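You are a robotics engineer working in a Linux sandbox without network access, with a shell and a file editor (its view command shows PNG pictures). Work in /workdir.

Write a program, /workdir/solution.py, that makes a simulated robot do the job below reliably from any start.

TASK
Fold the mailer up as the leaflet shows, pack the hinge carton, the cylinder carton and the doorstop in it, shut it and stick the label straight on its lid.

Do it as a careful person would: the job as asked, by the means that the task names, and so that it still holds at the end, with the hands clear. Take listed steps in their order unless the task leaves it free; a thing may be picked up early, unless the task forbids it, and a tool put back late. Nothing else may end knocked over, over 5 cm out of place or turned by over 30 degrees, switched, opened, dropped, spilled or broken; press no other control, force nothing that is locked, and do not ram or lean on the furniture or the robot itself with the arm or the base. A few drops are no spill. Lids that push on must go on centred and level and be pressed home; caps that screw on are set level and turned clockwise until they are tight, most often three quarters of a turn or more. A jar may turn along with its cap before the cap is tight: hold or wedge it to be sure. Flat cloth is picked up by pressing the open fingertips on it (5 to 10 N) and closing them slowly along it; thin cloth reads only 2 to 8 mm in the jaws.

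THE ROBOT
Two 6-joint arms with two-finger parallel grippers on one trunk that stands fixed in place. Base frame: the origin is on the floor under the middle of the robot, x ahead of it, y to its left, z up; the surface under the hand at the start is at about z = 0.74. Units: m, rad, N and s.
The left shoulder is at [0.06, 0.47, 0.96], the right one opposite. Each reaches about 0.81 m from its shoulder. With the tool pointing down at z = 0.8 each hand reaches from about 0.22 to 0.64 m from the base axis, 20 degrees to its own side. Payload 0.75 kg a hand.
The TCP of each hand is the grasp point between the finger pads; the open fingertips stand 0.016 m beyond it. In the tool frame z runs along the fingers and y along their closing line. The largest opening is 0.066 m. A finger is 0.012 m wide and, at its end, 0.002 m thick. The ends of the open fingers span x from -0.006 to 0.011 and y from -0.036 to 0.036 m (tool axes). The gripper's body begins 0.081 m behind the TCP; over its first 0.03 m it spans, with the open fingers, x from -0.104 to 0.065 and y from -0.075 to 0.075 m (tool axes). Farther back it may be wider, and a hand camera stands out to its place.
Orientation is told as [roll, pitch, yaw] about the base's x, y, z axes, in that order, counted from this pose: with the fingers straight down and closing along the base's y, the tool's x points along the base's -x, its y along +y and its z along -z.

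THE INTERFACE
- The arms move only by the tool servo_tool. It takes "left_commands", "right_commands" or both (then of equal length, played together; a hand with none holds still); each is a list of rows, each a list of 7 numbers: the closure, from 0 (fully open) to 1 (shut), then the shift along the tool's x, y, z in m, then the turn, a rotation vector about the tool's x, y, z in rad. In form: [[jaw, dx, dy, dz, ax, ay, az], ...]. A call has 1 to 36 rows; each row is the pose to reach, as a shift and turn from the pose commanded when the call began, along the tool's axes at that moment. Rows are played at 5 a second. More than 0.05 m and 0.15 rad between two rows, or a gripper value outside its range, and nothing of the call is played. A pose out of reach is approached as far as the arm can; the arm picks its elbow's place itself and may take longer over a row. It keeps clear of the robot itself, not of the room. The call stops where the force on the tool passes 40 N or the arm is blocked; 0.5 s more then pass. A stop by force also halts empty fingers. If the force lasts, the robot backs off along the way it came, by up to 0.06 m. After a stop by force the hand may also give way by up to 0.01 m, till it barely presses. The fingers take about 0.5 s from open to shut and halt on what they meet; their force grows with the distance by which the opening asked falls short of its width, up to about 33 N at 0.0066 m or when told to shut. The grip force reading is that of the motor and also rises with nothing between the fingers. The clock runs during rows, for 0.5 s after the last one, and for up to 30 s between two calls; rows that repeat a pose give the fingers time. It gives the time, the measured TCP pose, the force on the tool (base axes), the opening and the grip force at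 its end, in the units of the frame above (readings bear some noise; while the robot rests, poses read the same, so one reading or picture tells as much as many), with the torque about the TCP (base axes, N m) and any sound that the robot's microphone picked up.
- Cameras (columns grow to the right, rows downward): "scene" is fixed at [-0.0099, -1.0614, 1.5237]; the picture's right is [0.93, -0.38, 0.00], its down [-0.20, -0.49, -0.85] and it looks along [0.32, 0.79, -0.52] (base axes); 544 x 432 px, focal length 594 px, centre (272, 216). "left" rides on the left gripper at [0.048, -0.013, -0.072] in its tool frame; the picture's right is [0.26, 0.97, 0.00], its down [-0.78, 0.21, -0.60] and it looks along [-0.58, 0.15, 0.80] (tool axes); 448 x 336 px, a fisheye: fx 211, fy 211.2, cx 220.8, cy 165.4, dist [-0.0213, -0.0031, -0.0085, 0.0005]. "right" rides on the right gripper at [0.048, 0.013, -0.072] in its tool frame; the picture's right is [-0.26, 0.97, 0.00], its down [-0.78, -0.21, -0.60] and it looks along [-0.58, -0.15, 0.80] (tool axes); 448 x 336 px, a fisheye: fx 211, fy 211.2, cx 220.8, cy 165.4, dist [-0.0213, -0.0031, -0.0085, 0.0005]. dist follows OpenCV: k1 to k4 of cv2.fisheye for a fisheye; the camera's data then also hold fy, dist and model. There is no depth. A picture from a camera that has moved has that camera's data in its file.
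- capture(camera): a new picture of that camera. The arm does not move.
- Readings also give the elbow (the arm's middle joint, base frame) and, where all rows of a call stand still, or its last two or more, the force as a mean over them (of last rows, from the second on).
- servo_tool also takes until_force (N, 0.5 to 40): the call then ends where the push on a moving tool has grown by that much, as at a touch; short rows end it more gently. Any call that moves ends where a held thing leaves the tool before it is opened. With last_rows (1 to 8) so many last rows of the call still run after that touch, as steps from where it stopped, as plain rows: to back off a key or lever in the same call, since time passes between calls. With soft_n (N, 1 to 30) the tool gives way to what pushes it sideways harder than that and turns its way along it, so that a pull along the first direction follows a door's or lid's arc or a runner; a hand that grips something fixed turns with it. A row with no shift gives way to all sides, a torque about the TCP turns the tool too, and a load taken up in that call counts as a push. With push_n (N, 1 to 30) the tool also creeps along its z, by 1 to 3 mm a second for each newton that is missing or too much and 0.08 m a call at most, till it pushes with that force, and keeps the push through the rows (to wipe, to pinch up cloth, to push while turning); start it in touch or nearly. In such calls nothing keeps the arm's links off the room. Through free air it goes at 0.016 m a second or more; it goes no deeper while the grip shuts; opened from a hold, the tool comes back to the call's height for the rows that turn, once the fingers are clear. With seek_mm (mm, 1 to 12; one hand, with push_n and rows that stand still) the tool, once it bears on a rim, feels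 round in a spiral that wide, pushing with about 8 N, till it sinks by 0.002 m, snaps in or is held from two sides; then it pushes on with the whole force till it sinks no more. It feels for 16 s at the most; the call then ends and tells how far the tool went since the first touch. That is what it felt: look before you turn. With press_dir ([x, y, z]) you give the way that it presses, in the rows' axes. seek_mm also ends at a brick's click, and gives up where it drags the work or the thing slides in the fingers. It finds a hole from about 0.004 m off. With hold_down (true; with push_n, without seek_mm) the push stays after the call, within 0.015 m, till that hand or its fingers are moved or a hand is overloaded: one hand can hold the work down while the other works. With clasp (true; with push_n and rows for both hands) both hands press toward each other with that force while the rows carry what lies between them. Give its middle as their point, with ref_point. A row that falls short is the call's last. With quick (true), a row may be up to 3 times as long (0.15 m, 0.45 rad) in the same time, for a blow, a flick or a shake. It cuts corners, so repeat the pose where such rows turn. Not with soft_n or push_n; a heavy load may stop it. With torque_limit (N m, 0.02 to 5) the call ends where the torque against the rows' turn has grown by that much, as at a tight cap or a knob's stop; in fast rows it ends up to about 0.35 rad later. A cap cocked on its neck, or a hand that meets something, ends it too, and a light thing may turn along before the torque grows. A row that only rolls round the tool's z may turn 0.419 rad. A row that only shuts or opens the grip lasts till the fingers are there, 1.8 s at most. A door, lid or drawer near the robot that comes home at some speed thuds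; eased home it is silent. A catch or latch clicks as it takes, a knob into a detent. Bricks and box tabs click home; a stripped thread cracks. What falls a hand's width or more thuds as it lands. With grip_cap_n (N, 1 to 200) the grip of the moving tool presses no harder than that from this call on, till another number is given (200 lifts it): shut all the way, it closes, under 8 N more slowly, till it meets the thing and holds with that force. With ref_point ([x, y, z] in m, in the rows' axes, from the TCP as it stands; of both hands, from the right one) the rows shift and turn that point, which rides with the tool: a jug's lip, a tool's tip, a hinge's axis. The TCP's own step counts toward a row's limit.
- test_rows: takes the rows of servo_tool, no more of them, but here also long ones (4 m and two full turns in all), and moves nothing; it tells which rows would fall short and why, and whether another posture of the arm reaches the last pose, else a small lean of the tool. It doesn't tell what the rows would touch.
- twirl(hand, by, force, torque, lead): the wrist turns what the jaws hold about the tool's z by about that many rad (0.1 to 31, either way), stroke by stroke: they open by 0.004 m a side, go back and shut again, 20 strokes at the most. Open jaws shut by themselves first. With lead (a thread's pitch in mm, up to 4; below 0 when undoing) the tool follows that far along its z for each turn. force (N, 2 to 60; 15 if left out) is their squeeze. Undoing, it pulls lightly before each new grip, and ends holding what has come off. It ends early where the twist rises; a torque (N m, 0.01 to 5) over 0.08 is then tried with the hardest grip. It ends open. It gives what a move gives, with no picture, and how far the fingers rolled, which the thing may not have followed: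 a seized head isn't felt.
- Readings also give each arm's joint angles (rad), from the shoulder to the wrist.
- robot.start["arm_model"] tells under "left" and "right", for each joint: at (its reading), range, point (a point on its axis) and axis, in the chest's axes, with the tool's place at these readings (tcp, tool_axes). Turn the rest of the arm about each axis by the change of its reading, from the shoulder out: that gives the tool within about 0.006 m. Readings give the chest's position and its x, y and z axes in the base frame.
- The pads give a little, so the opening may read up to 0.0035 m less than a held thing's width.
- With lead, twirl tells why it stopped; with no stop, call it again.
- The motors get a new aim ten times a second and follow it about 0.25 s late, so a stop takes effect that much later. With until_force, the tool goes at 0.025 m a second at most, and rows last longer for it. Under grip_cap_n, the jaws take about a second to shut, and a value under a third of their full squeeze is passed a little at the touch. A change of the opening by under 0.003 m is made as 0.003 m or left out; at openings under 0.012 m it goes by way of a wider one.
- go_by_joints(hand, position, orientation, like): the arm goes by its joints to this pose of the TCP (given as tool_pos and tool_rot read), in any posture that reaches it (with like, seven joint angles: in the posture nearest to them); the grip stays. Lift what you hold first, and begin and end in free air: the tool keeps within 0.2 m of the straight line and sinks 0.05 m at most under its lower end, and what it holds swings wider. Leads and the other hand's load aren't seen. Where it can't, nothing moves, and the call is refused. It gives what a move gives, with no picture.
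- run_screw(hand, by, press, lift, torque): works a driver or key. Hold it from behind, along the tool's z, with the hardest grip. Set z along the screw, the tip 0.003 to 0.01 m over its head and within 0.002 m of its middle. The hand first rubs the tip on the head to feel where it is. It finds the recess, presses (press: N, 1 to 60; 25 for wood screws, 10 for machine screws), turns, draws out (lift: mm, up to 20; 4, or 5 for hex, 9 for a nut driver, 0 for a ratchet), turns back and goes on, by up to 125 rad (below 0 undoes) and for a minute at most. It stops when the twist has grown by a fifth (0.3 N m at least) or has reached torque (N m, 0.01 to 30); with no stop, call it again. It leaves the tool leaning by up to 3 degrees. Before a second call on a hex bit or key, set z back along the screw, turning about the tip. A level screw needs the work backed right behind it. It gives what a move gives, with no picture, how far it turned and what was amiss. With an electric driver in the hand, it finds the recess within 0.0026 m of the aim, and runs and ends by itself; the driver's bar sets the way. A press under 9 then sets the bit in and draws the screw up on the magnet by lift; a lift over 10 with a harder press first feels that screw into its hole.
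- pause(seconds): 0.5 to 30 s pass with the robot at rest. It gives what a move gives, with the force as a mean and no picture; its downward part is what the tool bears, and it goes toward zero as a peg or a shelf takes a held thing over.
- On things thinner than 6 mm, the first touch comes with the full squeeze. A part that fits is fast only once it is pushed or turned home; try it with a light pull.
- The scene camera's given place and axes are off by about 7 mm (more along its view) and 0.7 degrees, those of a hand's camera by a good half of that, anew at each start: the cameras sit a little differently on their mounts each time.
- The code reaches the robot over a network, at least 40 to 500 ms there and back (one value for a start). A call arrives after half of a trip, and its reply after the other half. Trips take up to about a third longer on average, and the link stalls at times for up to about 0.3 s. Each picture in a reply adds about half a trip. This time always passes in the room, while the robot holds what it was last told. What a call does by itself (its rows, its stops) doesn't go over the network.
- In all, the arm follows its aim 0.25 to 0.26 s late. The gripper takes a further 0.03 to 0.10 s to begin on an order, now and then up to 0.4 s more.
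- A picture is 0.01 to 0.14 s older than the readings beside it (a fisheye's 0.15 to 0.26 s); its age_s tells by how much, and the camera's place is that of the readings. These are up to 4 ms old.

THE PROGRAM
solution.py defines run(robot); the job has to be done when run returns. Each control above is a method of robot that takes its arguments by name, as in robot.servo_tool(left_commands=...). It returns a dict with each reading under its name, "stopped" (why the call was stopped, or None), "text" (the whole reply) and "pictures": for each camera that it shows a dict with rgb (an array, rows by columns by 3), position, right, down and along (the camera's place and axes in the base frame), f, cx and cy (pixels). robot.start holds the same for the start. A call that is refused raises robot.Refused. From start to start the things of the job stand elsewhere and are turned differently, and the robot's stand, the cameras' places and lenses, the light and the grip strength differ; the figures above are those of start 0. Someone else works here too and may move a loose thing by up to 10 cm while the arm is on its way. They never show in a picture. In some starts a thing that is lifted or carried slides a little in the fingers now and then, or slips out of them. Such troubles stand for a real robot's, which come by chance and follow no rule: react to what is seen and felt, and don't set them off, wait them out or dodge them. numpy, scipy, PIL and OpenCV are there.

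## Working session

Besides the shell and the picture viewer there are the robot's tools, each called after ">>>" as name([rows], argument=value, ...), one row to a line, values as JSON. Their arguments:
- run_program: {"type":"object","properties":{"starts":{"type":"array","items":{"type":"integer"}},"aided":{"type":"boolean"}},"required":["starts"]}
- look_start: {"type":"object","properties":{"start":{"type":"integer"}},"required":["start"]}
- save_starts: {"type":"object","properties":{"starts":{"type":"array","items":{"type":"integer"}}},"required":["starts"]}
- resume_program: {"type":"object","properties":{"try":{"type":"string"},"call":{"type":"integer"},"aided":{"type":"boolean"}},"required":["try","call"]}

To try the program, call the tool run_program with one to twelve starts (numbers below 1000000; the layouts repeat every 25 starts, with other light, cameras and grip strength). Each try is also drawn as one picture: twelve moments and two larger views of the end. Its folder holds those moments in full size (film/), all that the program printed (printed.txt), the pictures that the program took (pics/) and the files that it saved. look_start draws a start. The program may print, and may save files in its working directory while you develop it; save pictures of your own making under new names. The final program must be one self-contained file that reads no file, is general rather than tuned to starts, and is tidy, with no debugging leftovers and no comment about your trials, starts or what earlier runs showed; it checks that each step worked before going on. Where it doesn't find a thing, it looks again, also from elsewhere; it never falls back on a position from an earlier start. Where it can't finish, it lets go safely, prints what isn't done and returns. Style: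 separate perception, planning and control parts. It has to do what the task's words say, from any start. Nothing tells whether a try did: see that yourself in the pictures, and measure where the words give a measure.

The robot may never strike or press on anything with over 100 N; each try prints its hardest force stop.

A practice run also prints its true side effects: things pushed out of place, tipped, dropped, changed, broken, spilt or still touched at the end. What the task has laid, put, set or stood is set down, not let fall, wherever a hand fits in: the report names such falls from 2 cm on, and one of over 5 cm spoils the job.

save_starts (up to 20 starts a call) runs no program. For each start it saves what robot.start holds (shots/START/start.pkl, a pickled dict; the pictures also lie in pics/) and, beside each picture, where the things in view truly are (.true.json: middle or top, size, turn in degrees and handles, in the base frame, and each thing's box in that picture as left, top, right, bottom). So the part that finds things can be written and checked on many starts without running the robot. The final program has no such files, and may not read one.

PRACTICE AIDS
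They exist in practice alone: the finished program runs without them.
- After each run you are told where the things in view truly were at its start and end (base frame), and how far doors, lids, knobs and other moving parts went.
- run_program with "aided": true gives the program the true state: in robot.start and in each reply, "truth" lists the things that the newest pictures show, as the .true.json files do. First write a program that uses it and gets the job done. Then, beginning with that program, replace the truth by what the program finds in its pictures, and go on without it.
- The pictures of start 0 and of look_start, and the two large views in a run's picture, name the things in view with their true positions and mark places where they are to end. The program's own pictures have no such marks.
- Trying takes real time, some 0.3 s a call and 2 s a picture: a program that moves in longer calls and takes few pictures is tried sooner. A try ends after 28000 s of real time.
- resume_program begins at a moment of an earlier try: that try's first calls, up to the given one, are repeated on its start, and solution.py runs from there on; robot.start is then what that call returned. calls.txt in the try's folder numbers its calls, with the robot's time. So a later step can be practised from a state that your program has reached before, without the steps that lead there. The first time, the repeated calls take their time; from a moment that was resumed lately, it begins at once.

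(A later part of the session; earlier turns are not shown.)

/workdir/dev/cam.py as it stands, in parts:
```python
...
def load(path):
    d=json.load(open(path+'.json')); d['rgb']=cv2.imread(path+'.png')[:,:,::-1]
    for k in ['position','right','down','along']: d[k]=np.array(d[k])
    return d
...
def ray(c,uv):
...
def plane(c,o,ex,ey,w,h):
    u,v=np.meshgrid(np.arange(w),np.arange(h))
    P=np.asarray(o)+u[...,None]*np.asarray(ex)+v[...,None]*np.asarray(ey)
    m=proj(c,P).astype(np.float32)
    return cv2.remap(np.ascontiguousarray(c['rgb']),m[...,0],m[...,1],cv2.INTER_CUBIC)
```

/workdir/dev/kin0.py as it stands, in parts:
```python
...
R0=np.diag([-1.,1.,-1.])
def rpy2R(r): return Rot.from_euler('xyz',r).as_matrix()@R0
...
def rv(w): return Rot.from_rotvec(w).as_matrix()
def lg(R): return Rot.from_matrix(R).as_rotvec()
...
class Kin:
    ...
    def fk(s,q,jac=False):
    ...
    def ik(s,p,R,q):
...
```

View /workdir/tmp/a.png

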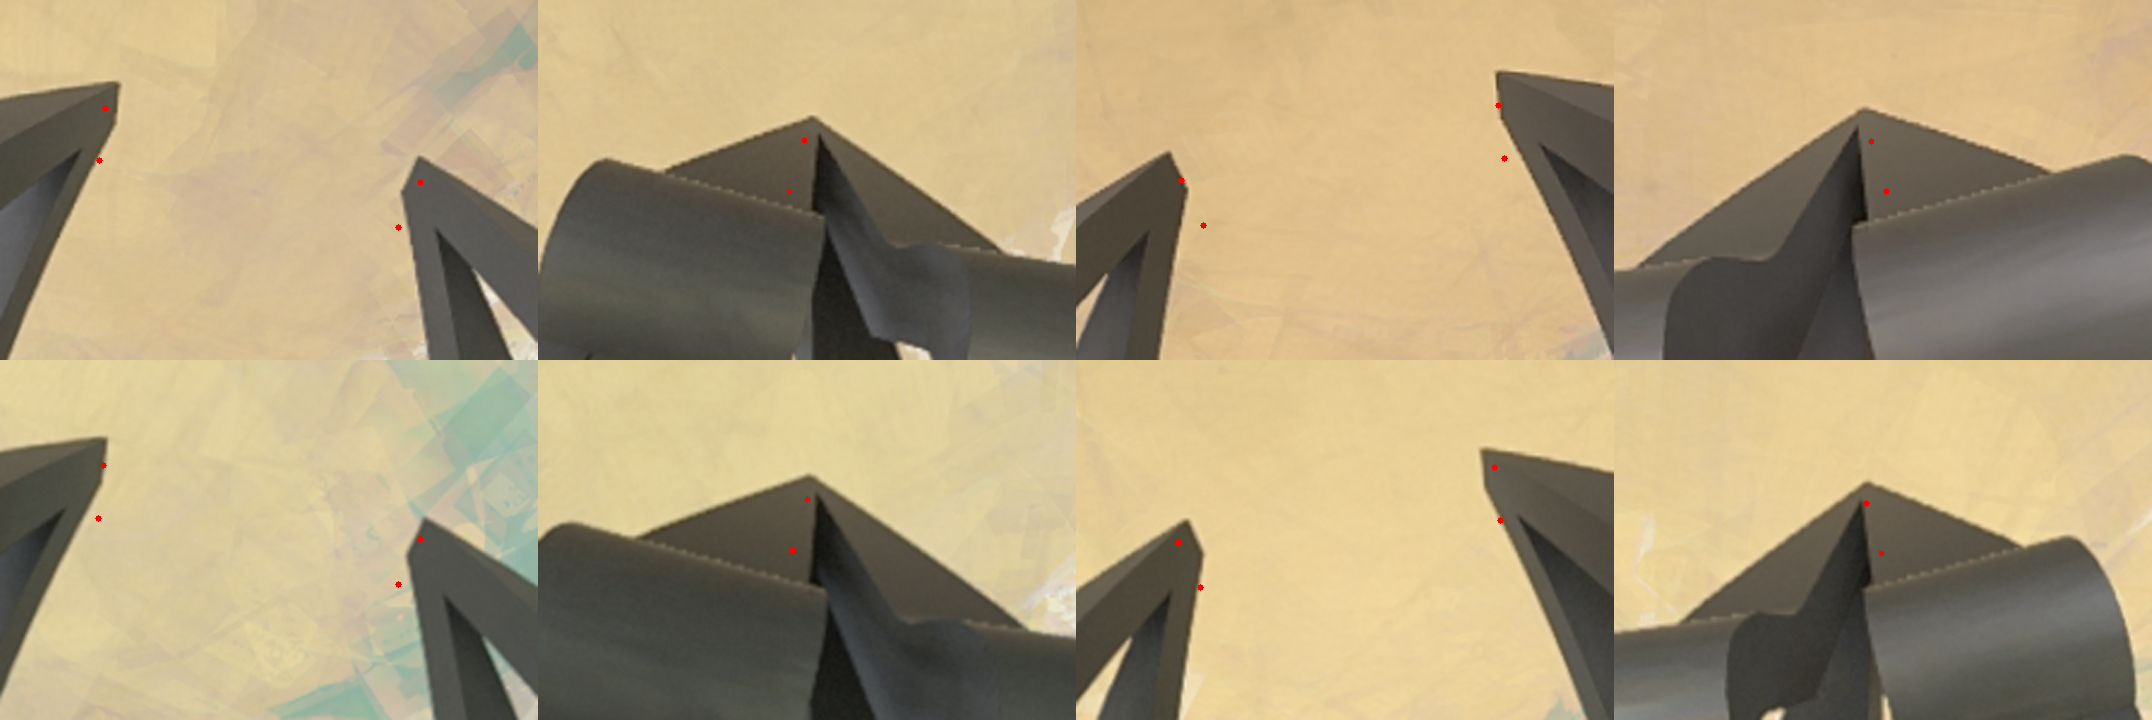

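```bash
cd /workdir; cat > tmp/fing2.py <<'E'
import sys; sys.path.insert(0,'dev')
from flatfit import *
np.set_printoptions(precision=1,suppress=True,linewidth=170)
f=lambda P:(np.array(P,float)+.5)/2.4-.5+[112,70]
T={'left':[f([(0,100),(120,82),(116,124),(5,350)]),f([(538,232),(419,156),(402,192),(426,358)])],
   'right':[f([(0,210),(94,152),(111,188),(86,358)]),f([(538,87),(421,71),(425,119),(538,348)])]}
for h in T:
  sg=1 if h=='right' else -1
  cam=dict(position=np.array([.0485,sg*.0127,-.0721]),right=np.array([-sg*.256,.9667,0]),down=np.array([-.7756,-sg*.2054,-.5968]),along=np.array([-.577,-sg*.1528,.8024]),f=211.,fy=211.2,cx=220.8,cy=165.4,dist=[-0.0213, -0.0031, -0.0085, 0.0005],model='fisheye')
  for k,poly in enumerate(T[h]):
    P=[];N=[];cen=poly[[0,3]].mean(0)
    for a,b in zip(poly[:-1],poly[1:]):
        l=np.linalg.norm(b-a); d=(b-a)/l; n=np.array([-d[1],d[0]]); n*=np.sign(n@(a+b)/2-n@cen)
        for t in np.arange(1.5,l-1,1.5):
            if np.linalg.norm(a+d*t-poly[1])<45: P.append(a+d*t);N.append(n)
    P=np.array(P);N=np.array(N); res=[]
    for s in range(25):
        im=pickle.load(open(f'shots/{s}/start.pkl','rb'))['pictures'][h]['rgb'].max(2).astype(float); im=gaussian_filter(np.minimum(im,130),.6)
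        g=np.stack(np.meshgrid(np.arange(-16,16.1,.25),np.arange(-16,16.1,.25)),-1).reshape(-1,2)
        u=g[:,None]+P[None]; S=lambda u:map_coordinates(im,[u[...,1],u[...,0]],order=1)
        sc=(S(u+N*.7)-S(u-N*.7)).mean(1); res.append(g[sc.argmax()])
    res=np.array(res); m=res.mean(0); print(h,k,'mean',m,'sd',res.std(0),'poly',(poly+m).round(1).tolist())
    for q in poly+m:
        d=ray(cam,q); y=.0327*(2*k-1); print('    ',(cam['position']+d*(y-cam['position'][1])/d[1])*1e3)
L=pickle.load(open('runs/005_start21/log.pkl','rb')); st=L[0][2]
B={'left':np.radians([0.71,0.41,-0.27,-2.22,-0.21,1.48]),'right':np.radians([-0.45,-0.35,0.8,3.,-2.55,2.68])}
K={h:Kin(st['arm_model'][h]) for h in B}; ims=[]
caps=[i for i,l in enumerate(L) if l[0]=='cap'][-10:]
for i,ax in ((caps[0],0),(caps[5],0),(caps[2],1),(caps[7],1)):
    rep=L[i-1][2]; c=dict(L[i][2]['pictures']['left'])
    q=np.array(rep['left_joint angles'])[J]; p,R=K['left'].fk(q); p2,R2=K['left'].fk(q+B['left']); D=R2@R.T
    c['position']=p2+D@(c['position']-p)-R2[:,2]*.005
    for k in('right','down','along'): c[k]=D@c[k]
    p,R=K['right'].fk(np.array(rep['right_joint angles'])[J]+B['right'])
    o=p+R@[-.12*(ax==0),-.12*(ax==1)+(rep['right_opening']/2 if ax==0 else 0),-.22]
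    im=plane(c,o,R[:,ax]*.00045,R[:,2]*.00045,533,580)[:,:,::-1].copy()
    for t in range(-22,4,2): cv2.line(im,(0,int((t+22)/.045)),(533,int((t+22)/.045)),(0,0,255) if t==0 else (0,200,200),1)
    for t in range(-12,13,2): cv2.line(im,(int((t+12)/.045),0),(int((t+12)/.045),580),(0,0,255) if t==0 else (0,200,200),1)
    ims.append(im)
cv2.imwrite('tmp/a.png',np.hstack(ims))
E
python3 tmp/fing2.py
```

```text
left 0 mean [-6.5  3.1] sd [5.1 7. ] poly [[105.2, 114.5], [155.2, 107.0], [153.5, 124.5], [107.3, 218.7]]
     [ 28.2 -32.7 -34.5]
     [ 10.6 -32.7  13.6]
     [  1.2 -32.7  14.4]
     [ -1.3 -32.7 -39.5]
left 1 mean [2.  4.3] sd [4.6 5.6] poly [[337.9, 170.7], [288.3, 139.0], [281.2, 154.0], [291.2, 223.2]]
     [ 22.4  32.7 -25.4]
     [ 9.  32.7 16.9]
     [-0.2 32.7 16.8]
     [ -9.4  32.7 -21.2]
right 0 mean [1.1 5.8] sd [5.9 4.9] poly [[112.8, 163.0], [152.0, 138.8], [159.0, 153.8], [148.6, 224.6]]
     [ 21.  -32.7 -19.4]
     [  9.9 -32.7  15.7]
     [  0.8 -32.7  15.5]
     [ -8.5 -32.7 -22.6]
right 1 mean [-1.6  7.7] sd [5.4 5.7] poly [[334.2, 113.6], [285.5, 107.0], [287.1, 127.0], [334.2, 222.4]]
     [ 27.9  32.7 -33.4]
     [ 9.8 32.7 15.5]
     [-1.5 32.7 17.1]
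     [ -2.5  32.7 -39.9]
```

View /workdir/tmp/a.png

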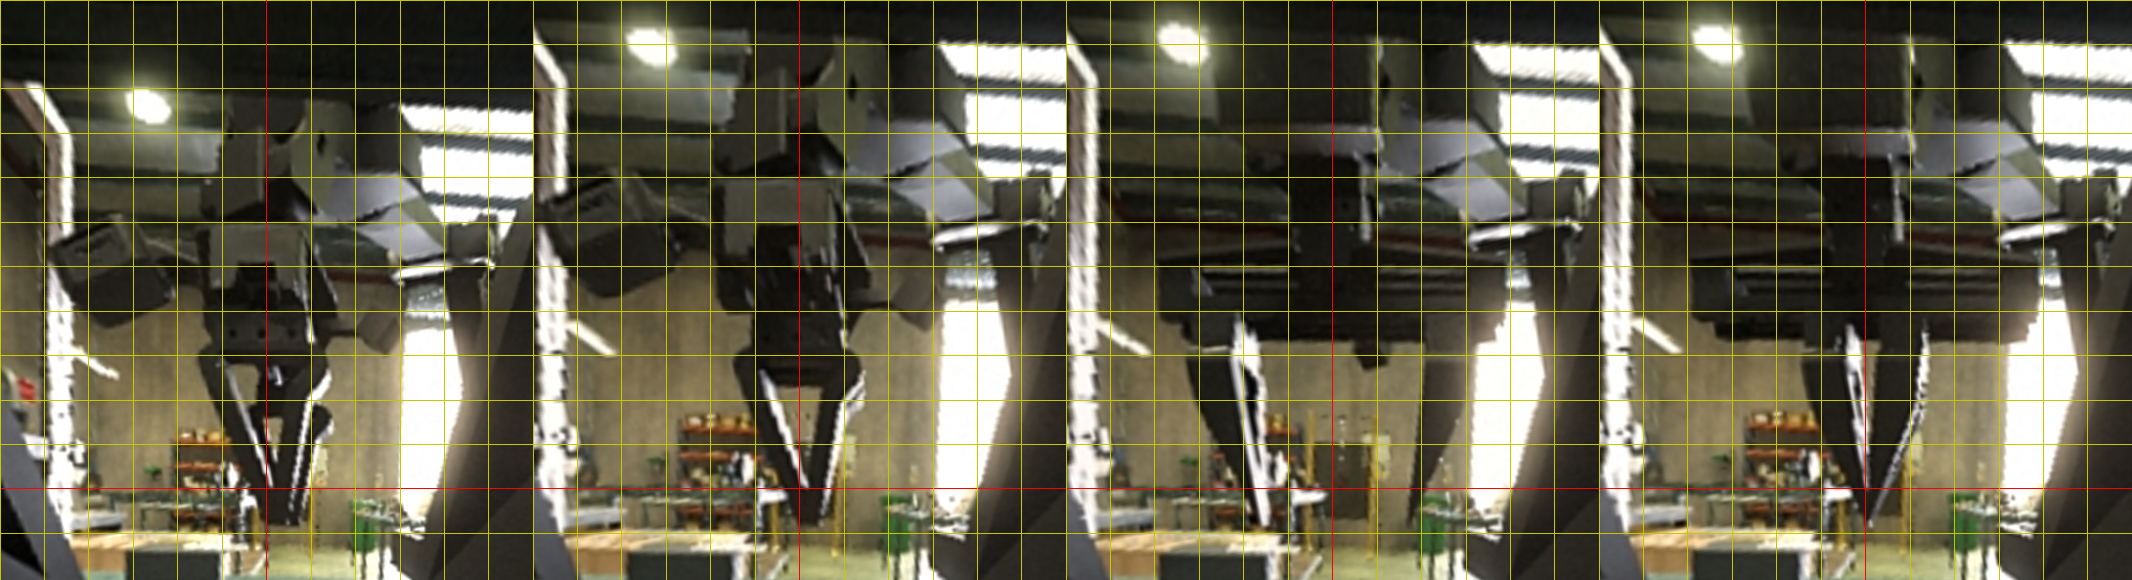

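```bash
cd /workdir
cat > tmp/cmd.py <<'E'
import sys; sys.path.insert(0,'dev')
from kin0 import *
np.set_printoptions(precision=3,suppress=True,linewidth=170)
for run in ('005_start21','005_start0'):
  L=pickle.load(open(f'runs/{run}/log.pkl','rb')); st=L[0][2]
  for h in ('left','right'):
    K=Kin(st['arm_model'][h]); E=[];T=[];D=[]
    for k,a,r in L:
        if k=='move' and a[0]==h:
            q=np.array(r[h+'_joint angles'])[J]; _,_,Jm=K.fk(q,True)
            e=np.r_[a[1]-r[h+'_tool_pos'],lg(a[2]@rpy2R(r[h+'_tool_rot']).T)]; D.append(e)
            E.append(np.linalg.solve(Jm,e)); T.append(Jm.T@np.r_[r[h+'_force'],r[h+'_wrist_torque']])
    E=np.array(E);T=np.array(T);D=np.array(D)
    print(run,h,'cart mean',D.mean(0)*1e3,'sd',D.std(0)*1e3)
    print('  e sd mrad',E.std(0)*1e3,'tau mean',T.mean(0),'sd',T.std(0))
    print('  corr',np.array([np.corrcoef(E[:,j],T[:,j])[0,1] for j in range(6)]),'k',np.array([np.polyfit(E[:,j],T[:,j],1)[0] for j in range(6)]))
print(L[5][2]['text'])
E
python3 tmp/cmd.py
```

```text
005_start21 left cart mean [  1.571  -1.688   3.639 -11.85  -10.589   1.503] sd [ 1.63   1.786  7.052 11.119  8.858  4.218]
  e sd mrad [ 2.74  16.529  7.979  8.616  5.881 10.244] tau mean [ 0.132  0.399  0.309 -0.022  0.23  -0.012] sd [0.687 0.905 2.725 0.213 1.855 0.044]
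  corr [-0.267 -0.125 -0.787 -0.041  0.202  0.221] k [ -66.87    -6.867 -268.792   -1.022   63.81     0.943]
005_start21 right cart mean [ 1.009  1.637  0.287 11.348 -8.588 -0.832] sd [1.493 1.624 5.282 8.524 7.017 3.538]
  e sd mrad [ 2.937 13.879  8.687 10.598  6.5   12.883] tau mean [-0.063  0.508  0.874 -0.002  0.595 -0.004] sd [0.665 0.741 2.568 0.155 1.708 0.041]
  corr [-0.346  0.051 -0.648 -0.134  0.078 -0.013] k [ -78.457    2.732 -191.465   -1.947   20.441   -0.04 ]
005_start0 left cart mean [  1.227  -1.981   2.809 -15.354 -11.11    1.982] sd [ 1.674  2.273  6.353 10.361  8.519  4.248]
  e sd mrad [ 4.379 14.381  8.292 12.855  6.292 14.956] tau mean [ 0.079  0.372  0.224 -0.021  0.203 -0.003] sd [0.703 0.977 2.979 0.221 1.98  0.043]
  corr [-0.016  0.032 -0.59  -0.15   0.172  0.472] k [  -2.6      2.144 -211.805   -2.581   54.141    1.363]
005_start0 right cart mean [ 0.754  2.002  1.19  14.464 -6.907 -1.018] sd [1.488 1.896 5.548 8.93  7.959 3.579]
  e sd mrad [ 2.825 15.098 10.411 13.877  7.576 14.954] tau mean [-0.02   0.419  0.616  0.001  0.419 -0.006] sd [0.679 0.873 2.462 0.158 1.669 0.037]
  corr [-0.277 -0.147 -0.631 -0.309  0.29   0.206] k [ -66.436   -8.501 -149.097   -3.527   63.968    0.515]
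taken
```

```bash
cd /workdir; cat > tmp/cmd.py <<'E'
import sys; sys.path.insert(0,'dev')
from kin0 import *
np.set_printoptions(precision=1,suppress=True,linewidth=170)
for run in ('005_start21','005_start0'):
  L=pickle.load(open(f'runs/{run}/log.pkl','rb')); st=L[0][2]
  for h in ('left','right'):
    K=Kin(st['arm_model'][h]); E=[];V=[];G=[];prev=None;T=[]
    for k,a,r in L:
        if k=='move' and a[0]==h:
            q=np.array(r[h+'_joint angles'])[J]; p,R,Jm=K.fk(q,True)
            e=np.r_[a[1]-r[h+'_tool_pos'],lg(a[2]@rpy2R(r[h+'_tool_rot']).T)]
            if prev is not None:
                d=np.r_[a[1]-prev[1],lg(a[2]@prev[2].T)]; n=int(max(np.linalg.norm(d[:3])/0.03,np.linalg.norm(d[3:])/0.12,1))+1
                E.append(np.linalg.solve(Jm,e)); V.append(np.linalg.solve(Jm,d)/n*5); G.append(Jm[2]); T.append(Jm.T@np.r_[r[h+'_force'],r[h+'_wrist_torque']])
            prev=a
    E=np.array(E);V=np.array(V);G=np.array(G);T=np.array(T)
    print(run,h)
    for j in range(6):
        A=np.c_[np.tanh(V[:,j]/.01),V[:,j],np.ones(len(V)),G[:,j]-G[:,j].mean()]; th=np.linalg.lstsq(A,E[:,j],rcond=None)[0]
        t2=np.linalg.lstsq(A,T[:,j],rcond=None)[0]
        print('  ',j,'sign,vel,bias,grav',th*1e3,'res',round((E[:,j]-A@th).std()*1e3,1),' tau*10',t2*10,round((T[:,j]-A@t2).std()*10,1))
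E
python3 tmp/cmd.py
```

```text
005_start21 left
   0 sign,vel,bias,grav [2.  2.1 0.1 0. ] res 1.6  tau*10 [-2.7  1.8  1.   0. ] 6.6
   1 sign,vel,bias,grav [ 16.9   4.  -10.9  65.6] res 6.9  tau*10 [ -2.3  11.9   4.2 -17.5] 8.2
   2 sign,vel,bias,grav [ 5.9 -2.   0.7 28.1] res 5.5  tau*10 [-20.1 -15.2  -0.1  19.7] 9.4
   3 sign,vel,bias,grav [ 1.7  7.2  0.6 70.3] res 4.9  tau*10 [ -1.1   2.8  -0.1 -24.1] 1.7
   4 sign,vel,bias,grav [ 4.8 -4.2 -9.9  3.9] res 4.1  tau*10 [ -3.2  41.2  -1.  -39.4] 15.6
   5 sign,vel,bias,grav [     4.1      6.       0.9 136001.2] res 6.2  tau*10 [  -0.4    0.4   -0.1 1736.9] 0.4
005_start21 right
   0 sign,vel,bias,grav [ 3.  -0.  -0.2  0. ] res 1.5  tau*10 [ -1.4 -11.1  -0.5   0. ] 6.0
   1 sign,vel,bias,grav [10.  12.2 -6.4 22.9] res 9.9  tau*10 [-1.2 15.6  3.9 -3.9] 6.6
   2 sign,vel,bias,grav [   9.4   -0.     6.8 -103.7] res 5.5  tau*10 [-17.  -20.2   1.5  28.3] 15.6
   3 sign,vel,bias,grav [  0.3  14.3  -2.8 129.7] res 8.0  tau*10 [ -0.6   0.5  -0.1 -10.3] 1.4
   4 sign,vel,bias,grav [  2.9   1.6 -15.7  84.5] res 4.9  tau*10 [ 2.7 22.2  3.  -5.5] 14.9
   5 sign,vel,bias,grav [    -2.3     18.8      5.  302019.5] res 9.2  tau*10 [  -0.4    0.4   -0.1 7656.7] 0.4
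005_start0 left
   0 sign,vel,bias,grav [ 3.9 -5.4  0.4  0. ] res 3.3  tau*10 [-2.6 -0.2  0.6  0. ] 6.6
   1 sign,vel,bias,grav [14.9  1.9 -9.3 68.1] res 6.9  tau*10 [ -1.2  11.5   3.5 -24.5] 8.9
   2 sign,vel,bias,grav [  6.4  -4.8   4.1 -20.3] res 6.5  tau*10 [-21.6 -15.3  -0.4   8.6] 10.5
   3 sign,vel,bias,grav [ 2.4 14.5  2.7 86. ] res 5.8  tau*10 [ -1.    2.3  -0.1 -21.8] 1.8
   4 sign,vel,bias,grav [  2.9  -4.9 -14.9  65.1] res 4.7  tau*10 [ -2.   41.4  -1.3 -47. ] 16.3
   5 sign,vel,bias,grav [    -1.5     18.5      0.8 163074.5] res 9.1  tau*10 [  -0.3    0.4   -0.  5028.8] 0.4
005_start0 right
   0 sign,vel,bias,grav [ 1.5  2.1 -0.2  0. ] res 2.0  tau*10 [-2.  -9.4 -0.   0. ] 6.1
   1 sign,vel,bias,grav [ 7.4 19.5 -7.9 14.8] res 11.6  tau*10 [-1.1 13.7  3.2 -0.8] 8.3
   2 sign,vel,bias,grav [  9.4   2.2   6.2 -94.7] res 6.6  tau*10 [-11.9 -24.2   0.3 -19.1] 15.4
   3 sign,vel,bias,grav [  1.6  13.2   0.3 133.9] res 11.6  tau*10 [ -0.5   0.8  -0.1 -14.1] 1.5
   4 sign,vel,bias,grav [  2.3   8.  -15.8 110.1] res 5.1  tau*10 [  0.7  29.4   0.6 -24.4] 14.2
   5 sign,vel,bias,grav [    3.8     7.1     4.2 15317.8] res 12.8  tau*10 [    -0.1      0.2     -0.1 -10604.2] 0.3
```

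```bash
cd /workdir; cat dev/kin0.py > solution.py; cat >> solution.py <<'E'
def run(robot):
    st=robot.start; h='left'; log=[('start',None,st)]
    cmd=[np.array(st[h+'_tool_pos']),rpy2R([0,0,0])]
    def move(p,R=None,jaw=1,tag='',step=.03,**kw):
        p=np.array(p,float); p0,Ra=cmd; R=Ra if R is None else R
        d=Ra.T@(p-p0); w=lg(Ra.T@R)
        n=int(max(np.linalg.norm(d)/step,np.linalg.norm(w)/0.12))+1
        rows=[[jaw,*(d*(i+1)/n),*(w*(i+1)/n)] for i in range(n)]
        r=robot.servo_tool(**{h+'_commands':rows},**kw)
        cmd[:]=[p,R]; log.append((tag,(p,R),r))
        if r['stopped']: print(tag,r['text'])
    def pause(t,tag): log.append((tag,tuple(cmd),robot.pause(seconds=t)))
    c=np.array([.47,.17,.82])
    move(c,rpy2R([0,0,0]),tag='go')
    for t in (.5,1,2,4): pause(t,'wait')
    for ax in (2,0,1):
        for s in [-1]*5+[1]*10+[-1]*8:
            move(cmd[0]+np.eye(3)[ax]*s*.003,tag='ax%d'%ax)
        pause(3,'wait')
        move(c,tag='go')
    for tilt in (0,.6):
        move([.50,.165,.79],rv([-tilt,0,0])@rpy2R([0,0,0]),tag='go')
        for i in range(16): move(cmd[0]-[0,0,.004],tag='press')
        for i in range(8): move(cmd[0]+[.003,0,0],tag='dragx')
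        for i in range(8): move(cmd[0]+[0,.003,0],tag='dragy')
        for i in range(12): move(cmd[0]+[0,0,.005],tag='lift')
    pickle.dump(log,open('log.pkl','wb'))
E
```

```text
(no output)
```

>>> run_program(starts=[6])

```text
start 6: the program ran to its end; ended at 200 s after 170 calls; force stops 1, the hardest at 40 N; side effects: none; picture: runs/006_start6/film.png
truly, at the start (base frame, m): mailer middle [0.306, -0.089, 0.741], turned -110.0 degrees; hinge carton middle [0.505, 0.33, 0.749], turned -80.0 degrees; mailer inside top [0.31, -0.09, 0.743], turned -110.0 degrees; cylinder carton middle [0.301, 0.348, 0.75], turned -98.0 degrees; doorstop middle [0.426, 0.204, 0.75], turned 111.0 degrees; label middle [0.387, -0.49, 0.815], turned -97.0 degrees; mailer back wall middle [0.394, -0.12, 0.741], turned to -0.0 degrees (shut 90.0, open 0.0); mailer right back ear middle [0.349, -0.24, 0.741], turned to 0.0 degrees (shut 90.0, open 0.0); mailer lid middle [0.48, -0.151, 0.741], turned to -0.0 degrees (shut 90.0, open 0.0); mailer right lid wing middle [0.442, -0.26, 0.741], turned to 0.0 degrees (shut 90.0, open 0.0); mailer right outer wall middle [0.26, -0.216, 0.741], turned to 0.0 degrees (shut 90.0, open 0.0); mailer right wall top middle [0.249, -0.249, 0.741], turned to 0.0 degrees (shut 90.0, open 0.0); mailer left inner wall middle [0.375, 0.104, 0.741], turned to 0.0 degrees (shut 90.0, open 0.0); mailer left wall top middle [0.363, 0.071, 0.741], turned to 0.0 degrees (shut 90.0, open 0.0); mailer right inner wall middle [0.237, -0.281, 0.741], turned to 0.0 degrees (shut 90.0, open 0.0); mailer left back ear middle [0.435, 0.0, 0.741], turned to 0.0 degrees (shut 90.0, open 0.0)
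truly, at the end (base frame, m): mailer middle [0.306, -0.089, 0.741], turned -110.0 degrees; hinge carton middle [0.505, 0.33, 0.749], turned -80.0 degrees; mailer inside top [0.31, -0.09, 0.743], turned -110.0 degrees; cylinder carton middle [0.301, 0.348, 0.75], turned -98.0 degrees; doorstop middle [0.426, 0.204, 0.75], turned 111.0 degrees; label middle [0.387, -0.49, 0.815], turned -97.0 degrees; mailer left inner wall middle [0.375, 0.104, 0.741], turned to 0.0 degrees (shut 90.0, open 0.0); mailer left wall top middle [0.363, 0.071, 0.741], turned to 0.0 degrees (shut 90.0, open 0.0); mailer left back ear middle [0.435, 0.0, 0.741], turned to 0.0 degrees (shut 90.0, open 0.0); mailer left outer wall middle [0.351, 0.038, 0.741], turned to 0.0 degrees (shut 90.0, open 0.0); mailer left lid wing middle [0.519, -0.042, 0.741], turned to 0.0 degrees (shut 90.0, open 0.0); mailer back wall middle [0.394, -0.12, 0.741], turned to -0.0 degrees (shut 90.0, open 0.0); mailer right back ear middle [0.349, -0.24, 0.741], turned to 0.0 degrees (shut 90.0, open 0.0); mailer lid middle [0.48, -0.151, 0.741], turned to -0.0 degrees (shut 90.0, open 0.0); mailer right lid wing middle [0.442, -0.26, 0.741], turned to 0.0 degrees (shut 90.0, open 0.0); mailer right outer wall middle [0.26, -0.216, 0.741], turned to 0.0 degrees (shut 90.0, open 0.0)
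truly, parts that move: mailer back wall turns from 90 (shut) to 0 (open) degrees: -0 at the start, -0 to -0 on the way, -0 at the end; mailer right back ear turns from 90 (shut) to 0 (open) degrees: 0 at the start, 0 to 0 on the way, 0 at the end; mailer lid turns from 90 (shut) to 0 (open) degrees: -0 at the start, -0 to -0 on the way, -0 at the end; mailer right lid wing turns from 90 (shut) to 0 (open) degrees: 0 at the start, 0 to 0 on the way, 0 at the end; mailer right outer wall turns from 90 (shut) to 0 (open) degrees: 0 at the start, 0 to 0 on the way, 0 at the end; mailer right wall top turns from 90 (shut) to 0 (open) degrees: 0 at the start, 0 to 0 on the way, 0 at the end; mailer left inner wall turns from 90 (shut) to 0 (open) degrees: 0 at the start, 0 to 0 on the way, 0 at the end; mailer left wall top turns from 90 (shut) to 0 (open) degrees: 0 at the start, 0 to 0 on the way, 0 at the end
press time_s: 120.2
left_tool_pos: [0.5, 0.1651, 0.7565]
left_tool_rot: [0.0, 0.003, -0.011]
left_force: [1.5, -2.3, 0.6]
left_wrist_torque: [0.17, 0.11, -0.01]
left_opening: 0.0
left_gripper_force: 0.1
left_joint angles: [0.606, 0.902, 0.0, 1.168, 0.002, 1.077, 0.593]
left_elbow: [0.284, 0.3151, 1.0991]
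right_tool_pos: [0.3777, -0.1789, 0.9944]
right_tool_rot: [-0.009, 0.011, 0.0]
right_force: [-0.6, 0.2, 0.5]
right_wrist_torque: [-0.03, 0.02, 0.01]
right_opening: 0.0661
right_gripper_force: 0.0
right_joint angles: [0.742, 0.267, 0.0, 1.436, 0.002, 1.452, 0.74]
right_elbow: [0.161, -0.378, 1.2341]
left joints allow a turn about the tool's z of: [3.665, -2.443]
chest position: [-0.0, 0.0002, 0.96]
chest axes: [[1.0, -0.0001, 0.0], [0.0001, 1.0, -0.0001], [0.0, 0.0001, 1.0]]
stops so far: 1, the hardest at 40 N
stopped in row 1 (left hand): the force on the tool passed its limit at 40 N (the readings are from after the stop); the commanded pose is now the measured one
```

```bash
cd /workdir; cat > tmp/hy.py <<'E'
import sys; sys.path.insert(0,'dev')
from kin0 import *
np.set_printoptions(precision=1,suppress=True,linewidth=170,formatter={'float':lambda v:'%.1f'%v})
L=pickle.load(open('runs/006_start6/log.pkl','rb')); h='left'; K=Kin(L[0][2]['arm_model'][h])
for i,(k,a,r) in enumerate(L[1:]):
    q=np.array(r[h+'_joint angles'])[J]; p,R,Jm=K.fk(q,True)
    e=np.r_[a[0]-r[h+'_tool_pos'],lg(a[1]@rpy2R(r[h+'_tool_rot']).T)]
    if k in('ax0','ax1') and i%3: continue
    if k in ('ax2','lift','dragx','dragy') and i%2: continue
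    print(k,np.round((a[0]-[.47,.17,.74])*1e3).astype(int),'e',e[:3]*1e3,'dq',np.round(np.linalg.solve(Jm,e)*1e3).astype(int),'F',np.round(r[h+'_force']).astype(int))
E
python3 tmp/hy.py
```

```text
go [ 0  0 80] e [6.1 -1.2 -3.1] dq [ -5  14 -15  -2 -13  -2] F [-8  6  2]
wait [ 0  0 80] e [5.4 -1.0 -2.7] dq [ -4  12 -12  -1 -13  -2] F [-8  5  1]
wait [ 0  0 80] e [4.9 -0.7 -2.7] dq [ -4  11 -11  -2 -11  -1] F [-5  5  2]
wait [ 0  0 80] e [4.2 -0.6 -2.6] dq [ -3  10  -8  -1 -11  -3] F [-6  3  1]
wait [ 0  0 80] e [3.7 -0.3 -2.5] dq [-3  9 -8 -1 -9 -3] F [-4  2  2]
ax2 [ 0  0 74] e [3.1 -0.3 -3.8] dq [ -3  10  -4  -1 -14  -2] F [-5  2  2]
ax2 [ 0  0 68] e [1.9 0.5 -4.7] dq [ -3   9   0   0 -13  -1] F [-1  1  2]
ax2 [ 0  0 68] e [1.5 0.4 -1.7] dq [-2  3  1 -1 -9  1] F [-1  0  0]
ax2 [ 0  0 74] e [3.1 -0.9 4.4] dq [-2 -8 -1 -1 -7  1] F [-3  2 -1]
ax2 [ 0  0 80] e [5.3 -2.5 10.0] dq [ -2 -18  -4  -1  -8   1] F [-4  3 -3]
ax2 [ 0  0 86] e [5.8 -3.1 14.4] dq [ -2 -27  -4  -1  -6   0] F [-3  1 -4]
ax2 [ 0  0 92] e [6.7 -3.9 18.7] dq [ -1 -35  -4  -1  -6   2] F [ 1 -1 -6]
ax2 [ 0  0 92] e [6.3 -3.5 14.8] dq [ -1 -30   1  -1 -16   1] F [ 1 -1 -4]
ax2 [ 0  0 86] e [3.7 -2.0 8.4] dq [ -1 -20   5   0 -16   1] F [ 5 -6 -1]
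ax2 [ 0  0 80] e [1.8 -0.4 2.4] dq [ -2 -10  10   1 -18   0] F [ 3 -3  0]
ax2 [ 0  0 74] e [1.0 0.3 -2.3] dq [ -1   1   8  -1 -16   1] F [ 2 -2  3]
wait [ 0  0 71] e [0.4 0.3 -3.7] dq [ -1   4   7  -1 -15   2] F [1 0 2]
go [ 0  0 80] e [2.1 -1.0 5.5] dq [ -1 -11   1   0  -4   0] F [ 0 -1 -2]
ax0 [-3  0 80] e [1.4 -2.5 7.2] dq [  2 -19   8   0 -13   4] F [ 7 -5 -1]
ax0 [-12   0  80] e [3.6 -4.2 14.3] dq [  3 -34   8   0 -16   6] F [11 -7 -3]
ax0 [-9  0 80] e [6.3 -2.4 11.4] dq [ -4 -20  -7  -1  -6  -1] F [-4  3 -3]
ax0 [ 0  0 80] e [3.8 0.0 -0.4] dq [-4  5 -8  0 -6 -2] F [-9  6  0]
ax0 [ 9  0 80] e [3.2 0.3 -1.6] dq [-4  6 -6  0 -7 -2] F [-10   7   0]
ax0 [12  0 80] e [-0.2 -0.1 -2.1] dq [  1   0   8  -1 -12   3] F [ 2 -2  3]
ax0 [ 3  0 80] e [1.9 -3.0 9.4] dq [  3 -25  11  -1 -17   6] F [ 9 -6  0]
ax0 [-6  0 80] e [3.6 -3.8 14.9] dq [  2 -35  10   0 -15   5] F [11 -7 -3]
wait [-9  0 80] e [3.9 -3.5 14.5] dq [  1 -33   8   1 -13   3] F [ 8 -6 -3]
go [ 0  0 80] e [4.9 -1.4 6.8] dq [ -4 -11  -5   0  -8  -1] F [-5  3 -2]
ax1 [ 0 -9 80] e [0.8 -2.1 -1.5] dq [ 2  5 -4  1 -7  6] F [-9  7  1]
ax1 [  0 -12  80] e [0.9 0.9 -1.6] dq [ -2  -2   9   0 -15   2] F [0 1 1]
ax1 [ 0 -3 80] e [4.1 -0.5 7.4] dq [ -4 -18   6   0 -14  -2] F [ 8 -6  0]
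ax1 [ 0  6 80] e [5.1 -1.7 14.8] dq [ -3 -35  10   0 -16  -1] F [11 -8 -3]
ax1 [ 0 15 80] e [4.7 -1.3 14.0] dq [ -3 -35  13   0 -18  -1] F [10 -8 -3]
ax1 [ 0  6 80] e [3.9 -4.7 10.2] dq [  3 -18  -5   0  -7   7] F [-4  3 -2]
ax1 [ 0 -3 80] e [1.2 -3.3 1.4] dq [ 4  1 -7 -1 -3  7] F [-8  7  1]
wait [ 0 -9 80] e [0.3 -1.4 -1.9] dq [ 1  3  1  2 -9  4] F [-6  6  1]
go [ 0  0 80] e [2.8 0.6 4.8] dq [ -4 -15  10   0 -15  -2] F [ 6 -4  0]
go [30 -5 50] e [3.2 0.1 -2.0] dq [-3  8 -9  0 -5 -1] F [-11   7   1]
press [30 -5 46] e [3.2 0.1 -2.3] dq [ -4   5  -1   1 -15  -2] F [-8  5  2]
press [30 -5 42] e [2.8 0.0 -2.5] dq [ -3   4   1   1 -16  -1] F [-6  5  3]
press [30 -5 38] e [2.1 0.7 -3.7] dq [ -3   7   1   0 -14  -2] F [-4  2  3]
press [30 -5 34] e [2.0 0.2 -2.9] dq [ -2   4   2   0 -15  -2] F [-6  3  3]
press [30 -5 30] e [1.5 0.2 -3.7] dq [ -2   4   5   0 -18  -1] F [-4  3  3]
press [30 -5 26] e [1.3 0.4 -3.4] dq [ -2   5   3   0 -14   0] F [-4  3  4]
press [30 -5 22] e [1.4 0.4 -3.7] dq [ -2   6   3   0 -15   0] F [-3  1  3]
press [30 -5 18] e [1.1 0.5 -4.0] dq [ -2   5   5   0 -16   0] F [-2  2  4]
press [30 -5 14] e [1.3 0.5 -4.0] dq [ -2   6   3   0 -16  -1] F [-2  2  4]
press [30 -5 10] e [0.8 0.5 -6.6] dq [ -2  10   5   1 -20  -1] F [-5  4  8]
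press [30 -5  6] e [0.7 0.5 -10.5] dq [ -1  18   4  -1 -26   2] F [-9  6 13]
press [30 -5  2] e [0.6 0.6 -14.5] dq [ -1  25   4  -1 -34   4] F [-12   9  18]
press [30 -5 -2] e [0.5 0.6 -18.4] dq [ -1  32   5  -1 -41   4] F [-10   6  22]
press [30 -5 -6] e [0.3 0.7 -22.4] dq [ -2  40   4   1 -47   5] F [-15  10  28]
press [ 30  -5 -10] e [0.0 -0.1 -26.5] dq [  1  49   2  -2 -53  13] F [ 2 -2  1]
press [ 30  -5 -14] e [-0.3 0.2 -30.5] dq [  1  56   2  -3 -58  13] F [-4  3  2]
dragx [ 36  -5 -14] e [0.0 3.0 -32.2] dq [ -4  61  -3  -2 -49   6] F [-12   8   3]
dragx [ 42  -5 -14] e [-0.1 2.7 -32.2] dq [ -3  61  -3  -2 -48   5] F [-11   8   2]
dragx [ 48  -5 -14] e [0.7 2.7 -32.2] dq [ -4  63  -9  -2 -44   4] F [-12   7   2]
dragx [ 54  -5 -14] e [0.2 3.1 -32.8] dq [ -4  62  -6  -4 -45   5] F [-12   8   2]
dragy [ 54   1 -14] e [-1.1 4.0 -30.5] dq [ -4  49  12  -4 -54   7] F [ 7 -5  5]
dragy [ 54   7 -14] e [-1.1 9.9 -30.5] dq [-12  44  22  -6 -50   3] F [ 13 -12   4]
dragy [ 54  13 -14] e [0.4 11.4 -30.4] dq [-14  47  17 -11 -47   3] F [ 13 -13   4]
dragy [ 54  19 -14] e [1.7 12.3 -30.5] dq [-17  49  14 -12 -48   2] F [ 12 -13   4]
lift [54 19 -4] e [2.4 6.8 -20.3] dq [-10  32  11  -9 -44   4] F [ 9 -8 -1]
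lift [54 19  6] e [3.8 1.0 -12.3] dq [ -2  18   8  -9 -46   8] F [11 -8 -5]
lift [54 19 16] e [5.1 -0.5 -10.3] dq [ -2  14   9  -7 -52   8] F [ 4 -3 -4]
lift [54 19 26] e [5.6 -0.7 -10.4] dq [ -2  16   7  -7 -51   8] F [ 2 -1 -5]
lift [54 19 36] e [5.7 -0.9 -9.3] dq [ -2  12   9  -7 -52   8] F [ 2 -2 -5]
lift [54 19 46] e [5.7 -0.9 -8.9] dq [ -1  10  12  -8 -54   8] F [-1  0 -6]
go [30 -5 50] e [3.7 0.7 -14.2] dq [ -5  22  21  49 -58 -60] F [10 -5 -4]
press [30 -5 46] e [3.3 1.1 -18.0] dq [ -3  31  14  38 -55 -53] F [ 9 -4 -3]
press [30 -5 42] e [2.3 1.7 -22.4] dq [ -3  40  14  39 -55 -54] F [ 6 -2  0]
press [30 -5 38] e [1.4 1.9 -26.9] dq [ -3  49  13  41 -56 -57] F [ 2 -2  1]
press [30 -5 34] e [0.1 2.6 -31.3] dq [ -3  58  12  39 -54 -54] F [ 2 -2  2]
press [30 -5 30] e [-1.4 3.1 -35.6] dq [ -3  65  14  43 -54 -59] F [1 1 3]
press [30 -5 26] e [-1.1 2.9 -35.4] dq [ -3  66  12  43 -55 -59] F [0 1 4]
press [30 -5 22] e [-1.2 2.8 -35.6] dq [ -3  67  10  43 -53 -57] F [0 0 2]
press [30 -5 18] e [-1.1 2.6 -35.2] dq [ -2  68   8  42 -52 -55] F [0 0 3]
press [30 -5 14] e [-1.2 2.7 -35.2] dq [ -2  68   6  41 -51 -58] F [0 0 3]
press [30 -5 10] e [-0.9 2.6 -34.8] dq [ -2  69   3  42 -49 -58] F [0 1 4]
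press [30 -5  6] e [-0.5 2.4 -33.2] dq [ -3  67   2  44 -48 -59] F [-4  2  2]
press [30 -5  2] e [-0.7 2.4 -34.8] dq [ -2  71   0  43 -48 -56] F [-2  2  3]
press [30 -5 -2] e [-0.3 2.3 -34.6] dq [ -2  72  -3  44 -47 -59] F [-3  2  4]
press [30 -5 -6] e [0.6 1.9 -34.2] dq [ -2  73  -5  45 -50 -62] F [-6  4  4]
press [ 30  -5 -10] e [1.1 2.1 -32.9] dq [ -3  72  -9  43 -46 -58] F [-6  3  4]
press [ 30  -5 -14] e [1.1 2.0 -34.3] dq [ -3  75 -11  45 -48 -60] F [-8  4  7]
dragx [ 33  -5 -14] e [1.0 3.2 -34.1] dq [ -5  74 -11  41 -43 -54] F [-11   4   5]
dragx [ 39  -5 -14] e [1.6 4.0 -34.0] dq [ -7  74 -12  37 -42 -51] F [-12   5   6]
dragx [ 45  -5 -14] e [1.7 3.8 -34.1] dq [ -5  73 -13  32 -43 -44] F [-12   4   6]
dragx [ 51  -5 -14] e [1.6 4.1 -34.0] dq [ -7  72 -12  32 -42 -46] F [-11   4   4]
dragy [ 54  -2 -14] e [0.2 6.1 -34.1] dq [ -9  68  -3  34 -42 -53] F [-5  0  4]
dragy [ 54   4 -14] e [-1.8 8.5 -34.0] dq [-11  62   6  26 -40 -52] F [ 6 -6  3]
dragy [ 54  10 -14] e [-1.4 12.5 -33.5] dq [-17  57  10  16 -37 -53] F [11 -9  3]
dragy [ 54  16 -14] e [-0.7 14.2 -33.5] dq [-20  57  12  18 -37 -57] F [  9 -10   4]
lift [54 19 -9] e [-0.2 11.1 -28.8] dq [-15  49  11  17 -39 -48] F [ 7 -7  1]
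lift [54 19  1] e [1.8 4.3 -19.1] dq [ -7  35   7  26 -40 -45] F [ 9 -6 -3]
lift [54 19 11] e [3.7 1.7 -12.4] dq [ -4  24   5  28 -39 -42] F [ 7 -4 -5]
lift [54 19 21] e [3.4 1.7 -12.8] dq [ -4  24   6  28 -39 -41] F [10 -4 -7]
lift [54 19 31] e [3.3 1.6 -13.2] dq [ -4  24   8  28 -41 -41] F [ 9 -4 -6]
lift [54 19 41] e [3.6 1.5 -12.9] dq [ -4  21  11  27 -45 -43] F [ 8 -4 -4]
```

```bash
cd /workdir
cat > tmp/fr.py <<'E'
import sys; sys.path.insert(0,'dev')
from kin0 import *
from scipy.optimize import least_squares
np.set_printoptions(precision=1,suppress=True,linewidth=170)
def loads(K,q):
    p,R,Jm=K.fk(q,True); w=p-R[:,2]*.2; A=Jm[3:].T; lin=Jm[:3].T
    tw=(lin+np.cross(A,w-p))[:,2]; tt=lin[:,2]
    return -(.55*tt+.45*tw)
for run in ('005_start21','005_start0'):
  L=pickle.load(open(f'runs/{run}/log.pkl','rb')); st=L[0][2]
  for h in ('left','right'):
    K=Kin(st['arm_model'][h]); prev=(np.array(st[h+'_tool_pos']),rpy2R([0,0,0])); q=K.at; Qc=[];Ji=[];G=[];idx=[];Qm=[]
    for k,a,r in L:
        if k=='move' and a[0]==h:
            w=lg(prev[1].T@a[2])
            for t in np.linspace(0,1,9)[1:]:
                q=K.ik(prev[0]+(a[1]-prev[0])*t,prev[1]@rv(w*t),q); Qc.append(q); Ji.append(np.linalg.inv(K.fk(q,True)[2])[:,:3]); G.append(loads(K,q))
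            idx.append(len(Qc)-1); prev=(a[1],a[2])
            Qm.append(K.ik(np.array(r[h+'_tool_pos']),rpy2R(r[h+'_tool_rot']),q))
    Qc=np.array(Qc);Ji=np.array(Ji);G=np.array(G);Qm=np.array(Qm); Jf=np.array([K.fk(q,True)[2] for q in Qm])
    def sim(x):
        c=Qc+Ji@x[:3]; half=x[3:9]+x[9:15]*np.abs(G); mid=x[15:21]*G; e=mid[0]; out=[]
        for i in range(len(c)):
            if i: 
                d=c[i]-c[i-1]; tgt=mid[i]+np.sign(d)*half[i]; e=tgt+(e-tgt)*np.exp(-np.abs(d)/(np.abs(half[i])*x[21]+1e-4))
            out.append(c[i]-e)
        return np.array(out)[idx]
    def res(x):
        e=np.einsum('nij,nj->ni',Jf,sim(x)-Qm); return np.r_[(e*[1,1,1,.2,.2,.2]).ravel(),x[9:21]*.02]
    x=least_squares(res,np.r_[0,0,0,[.005]*6,[0]*12,1.5],loss='soft_l1',f_scale=.002).x
    e=np.einsum('nij,nj->ni',Jf,sim(x)-Qm)
    print(run,h,'off',x[:3]*1e3,'half',x[3:9]*1e3,'half*load',x[9:15]*1e3,'sag',x[15:21]*1e3,'soft',x[21].round(2),'\n    res',e.std(0)*1e3,'load',G.mean(0)*1e3,G.std(0)*1e3)
E
python3 tmp/fr.py
```

```text
005_start21 left off [-0.5  0.4  5. ] half [2.6 5.5 5.6 1.1 4.8 3.3] half*load [  0.   28.7   4.7  15.1 -26.2  -0. ] sag [ -0.  -45.6  -1.3 -15.4  -3.3   0. ] soft 1.11 
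    res [0.5 0.6 0.5 2.9 2.3 2.3] load [  0.  470.9 283.4   3.   19.9   0. ] [ 0.  68.7 19.9 20.9 15.9  0. ]
005_start21 right off [-0.3  0.2  6.6] half [ 2.6  8.  10.8  1.8  2.5  2.3] half*load [  0.   22.9 -14.3  12.7 -20.    0. ] sag [  0.  -42.2  -1.6  35.2 -29.8  -0. ] soft 1.0 
    res [0.5 0.7 0.7 3.2 2.3 2.6] load [  0.  479.1 277.4   7.7  12.6  -0. ] [ 0.  66.9 19.8 14.1 18.2  0. ]
005_start0 left off [-0.2  0.7  7. ] half [2.7 3.6 1.9 1.2 4.6 4.1] half*load [  0.   30.7  17.6  64.3 -23.7   0. ] sag [  0.  -50.1   1.8  -5.7  10.1   0. ] soft 1.59 
    res [1.2 0.9 1.1 3.4 2.2 2.4] load [  0.  471.6 283.4   3.   19.9   0. ] [ 0.  68.1 19.8 20.9 15.9  0. ]
005_start0 right off [-0.  -0.4  6.9] half [ 2.  15.7 12.6  1.6  2.4  1.4] half*load [  0.    5.7 -24.   14.8  -5.5   0. ] sag [  0.  -46.1   2.   44.1 -23.7   0. ] soft 1.07 
    res [1.  1.1 1.8 3.9 3.1 2.7] load [  0.  479.1 277.4   7.6  12.5  -0. ] [ 0.  66.8 19.8 14.1 18.2  0. ]
```

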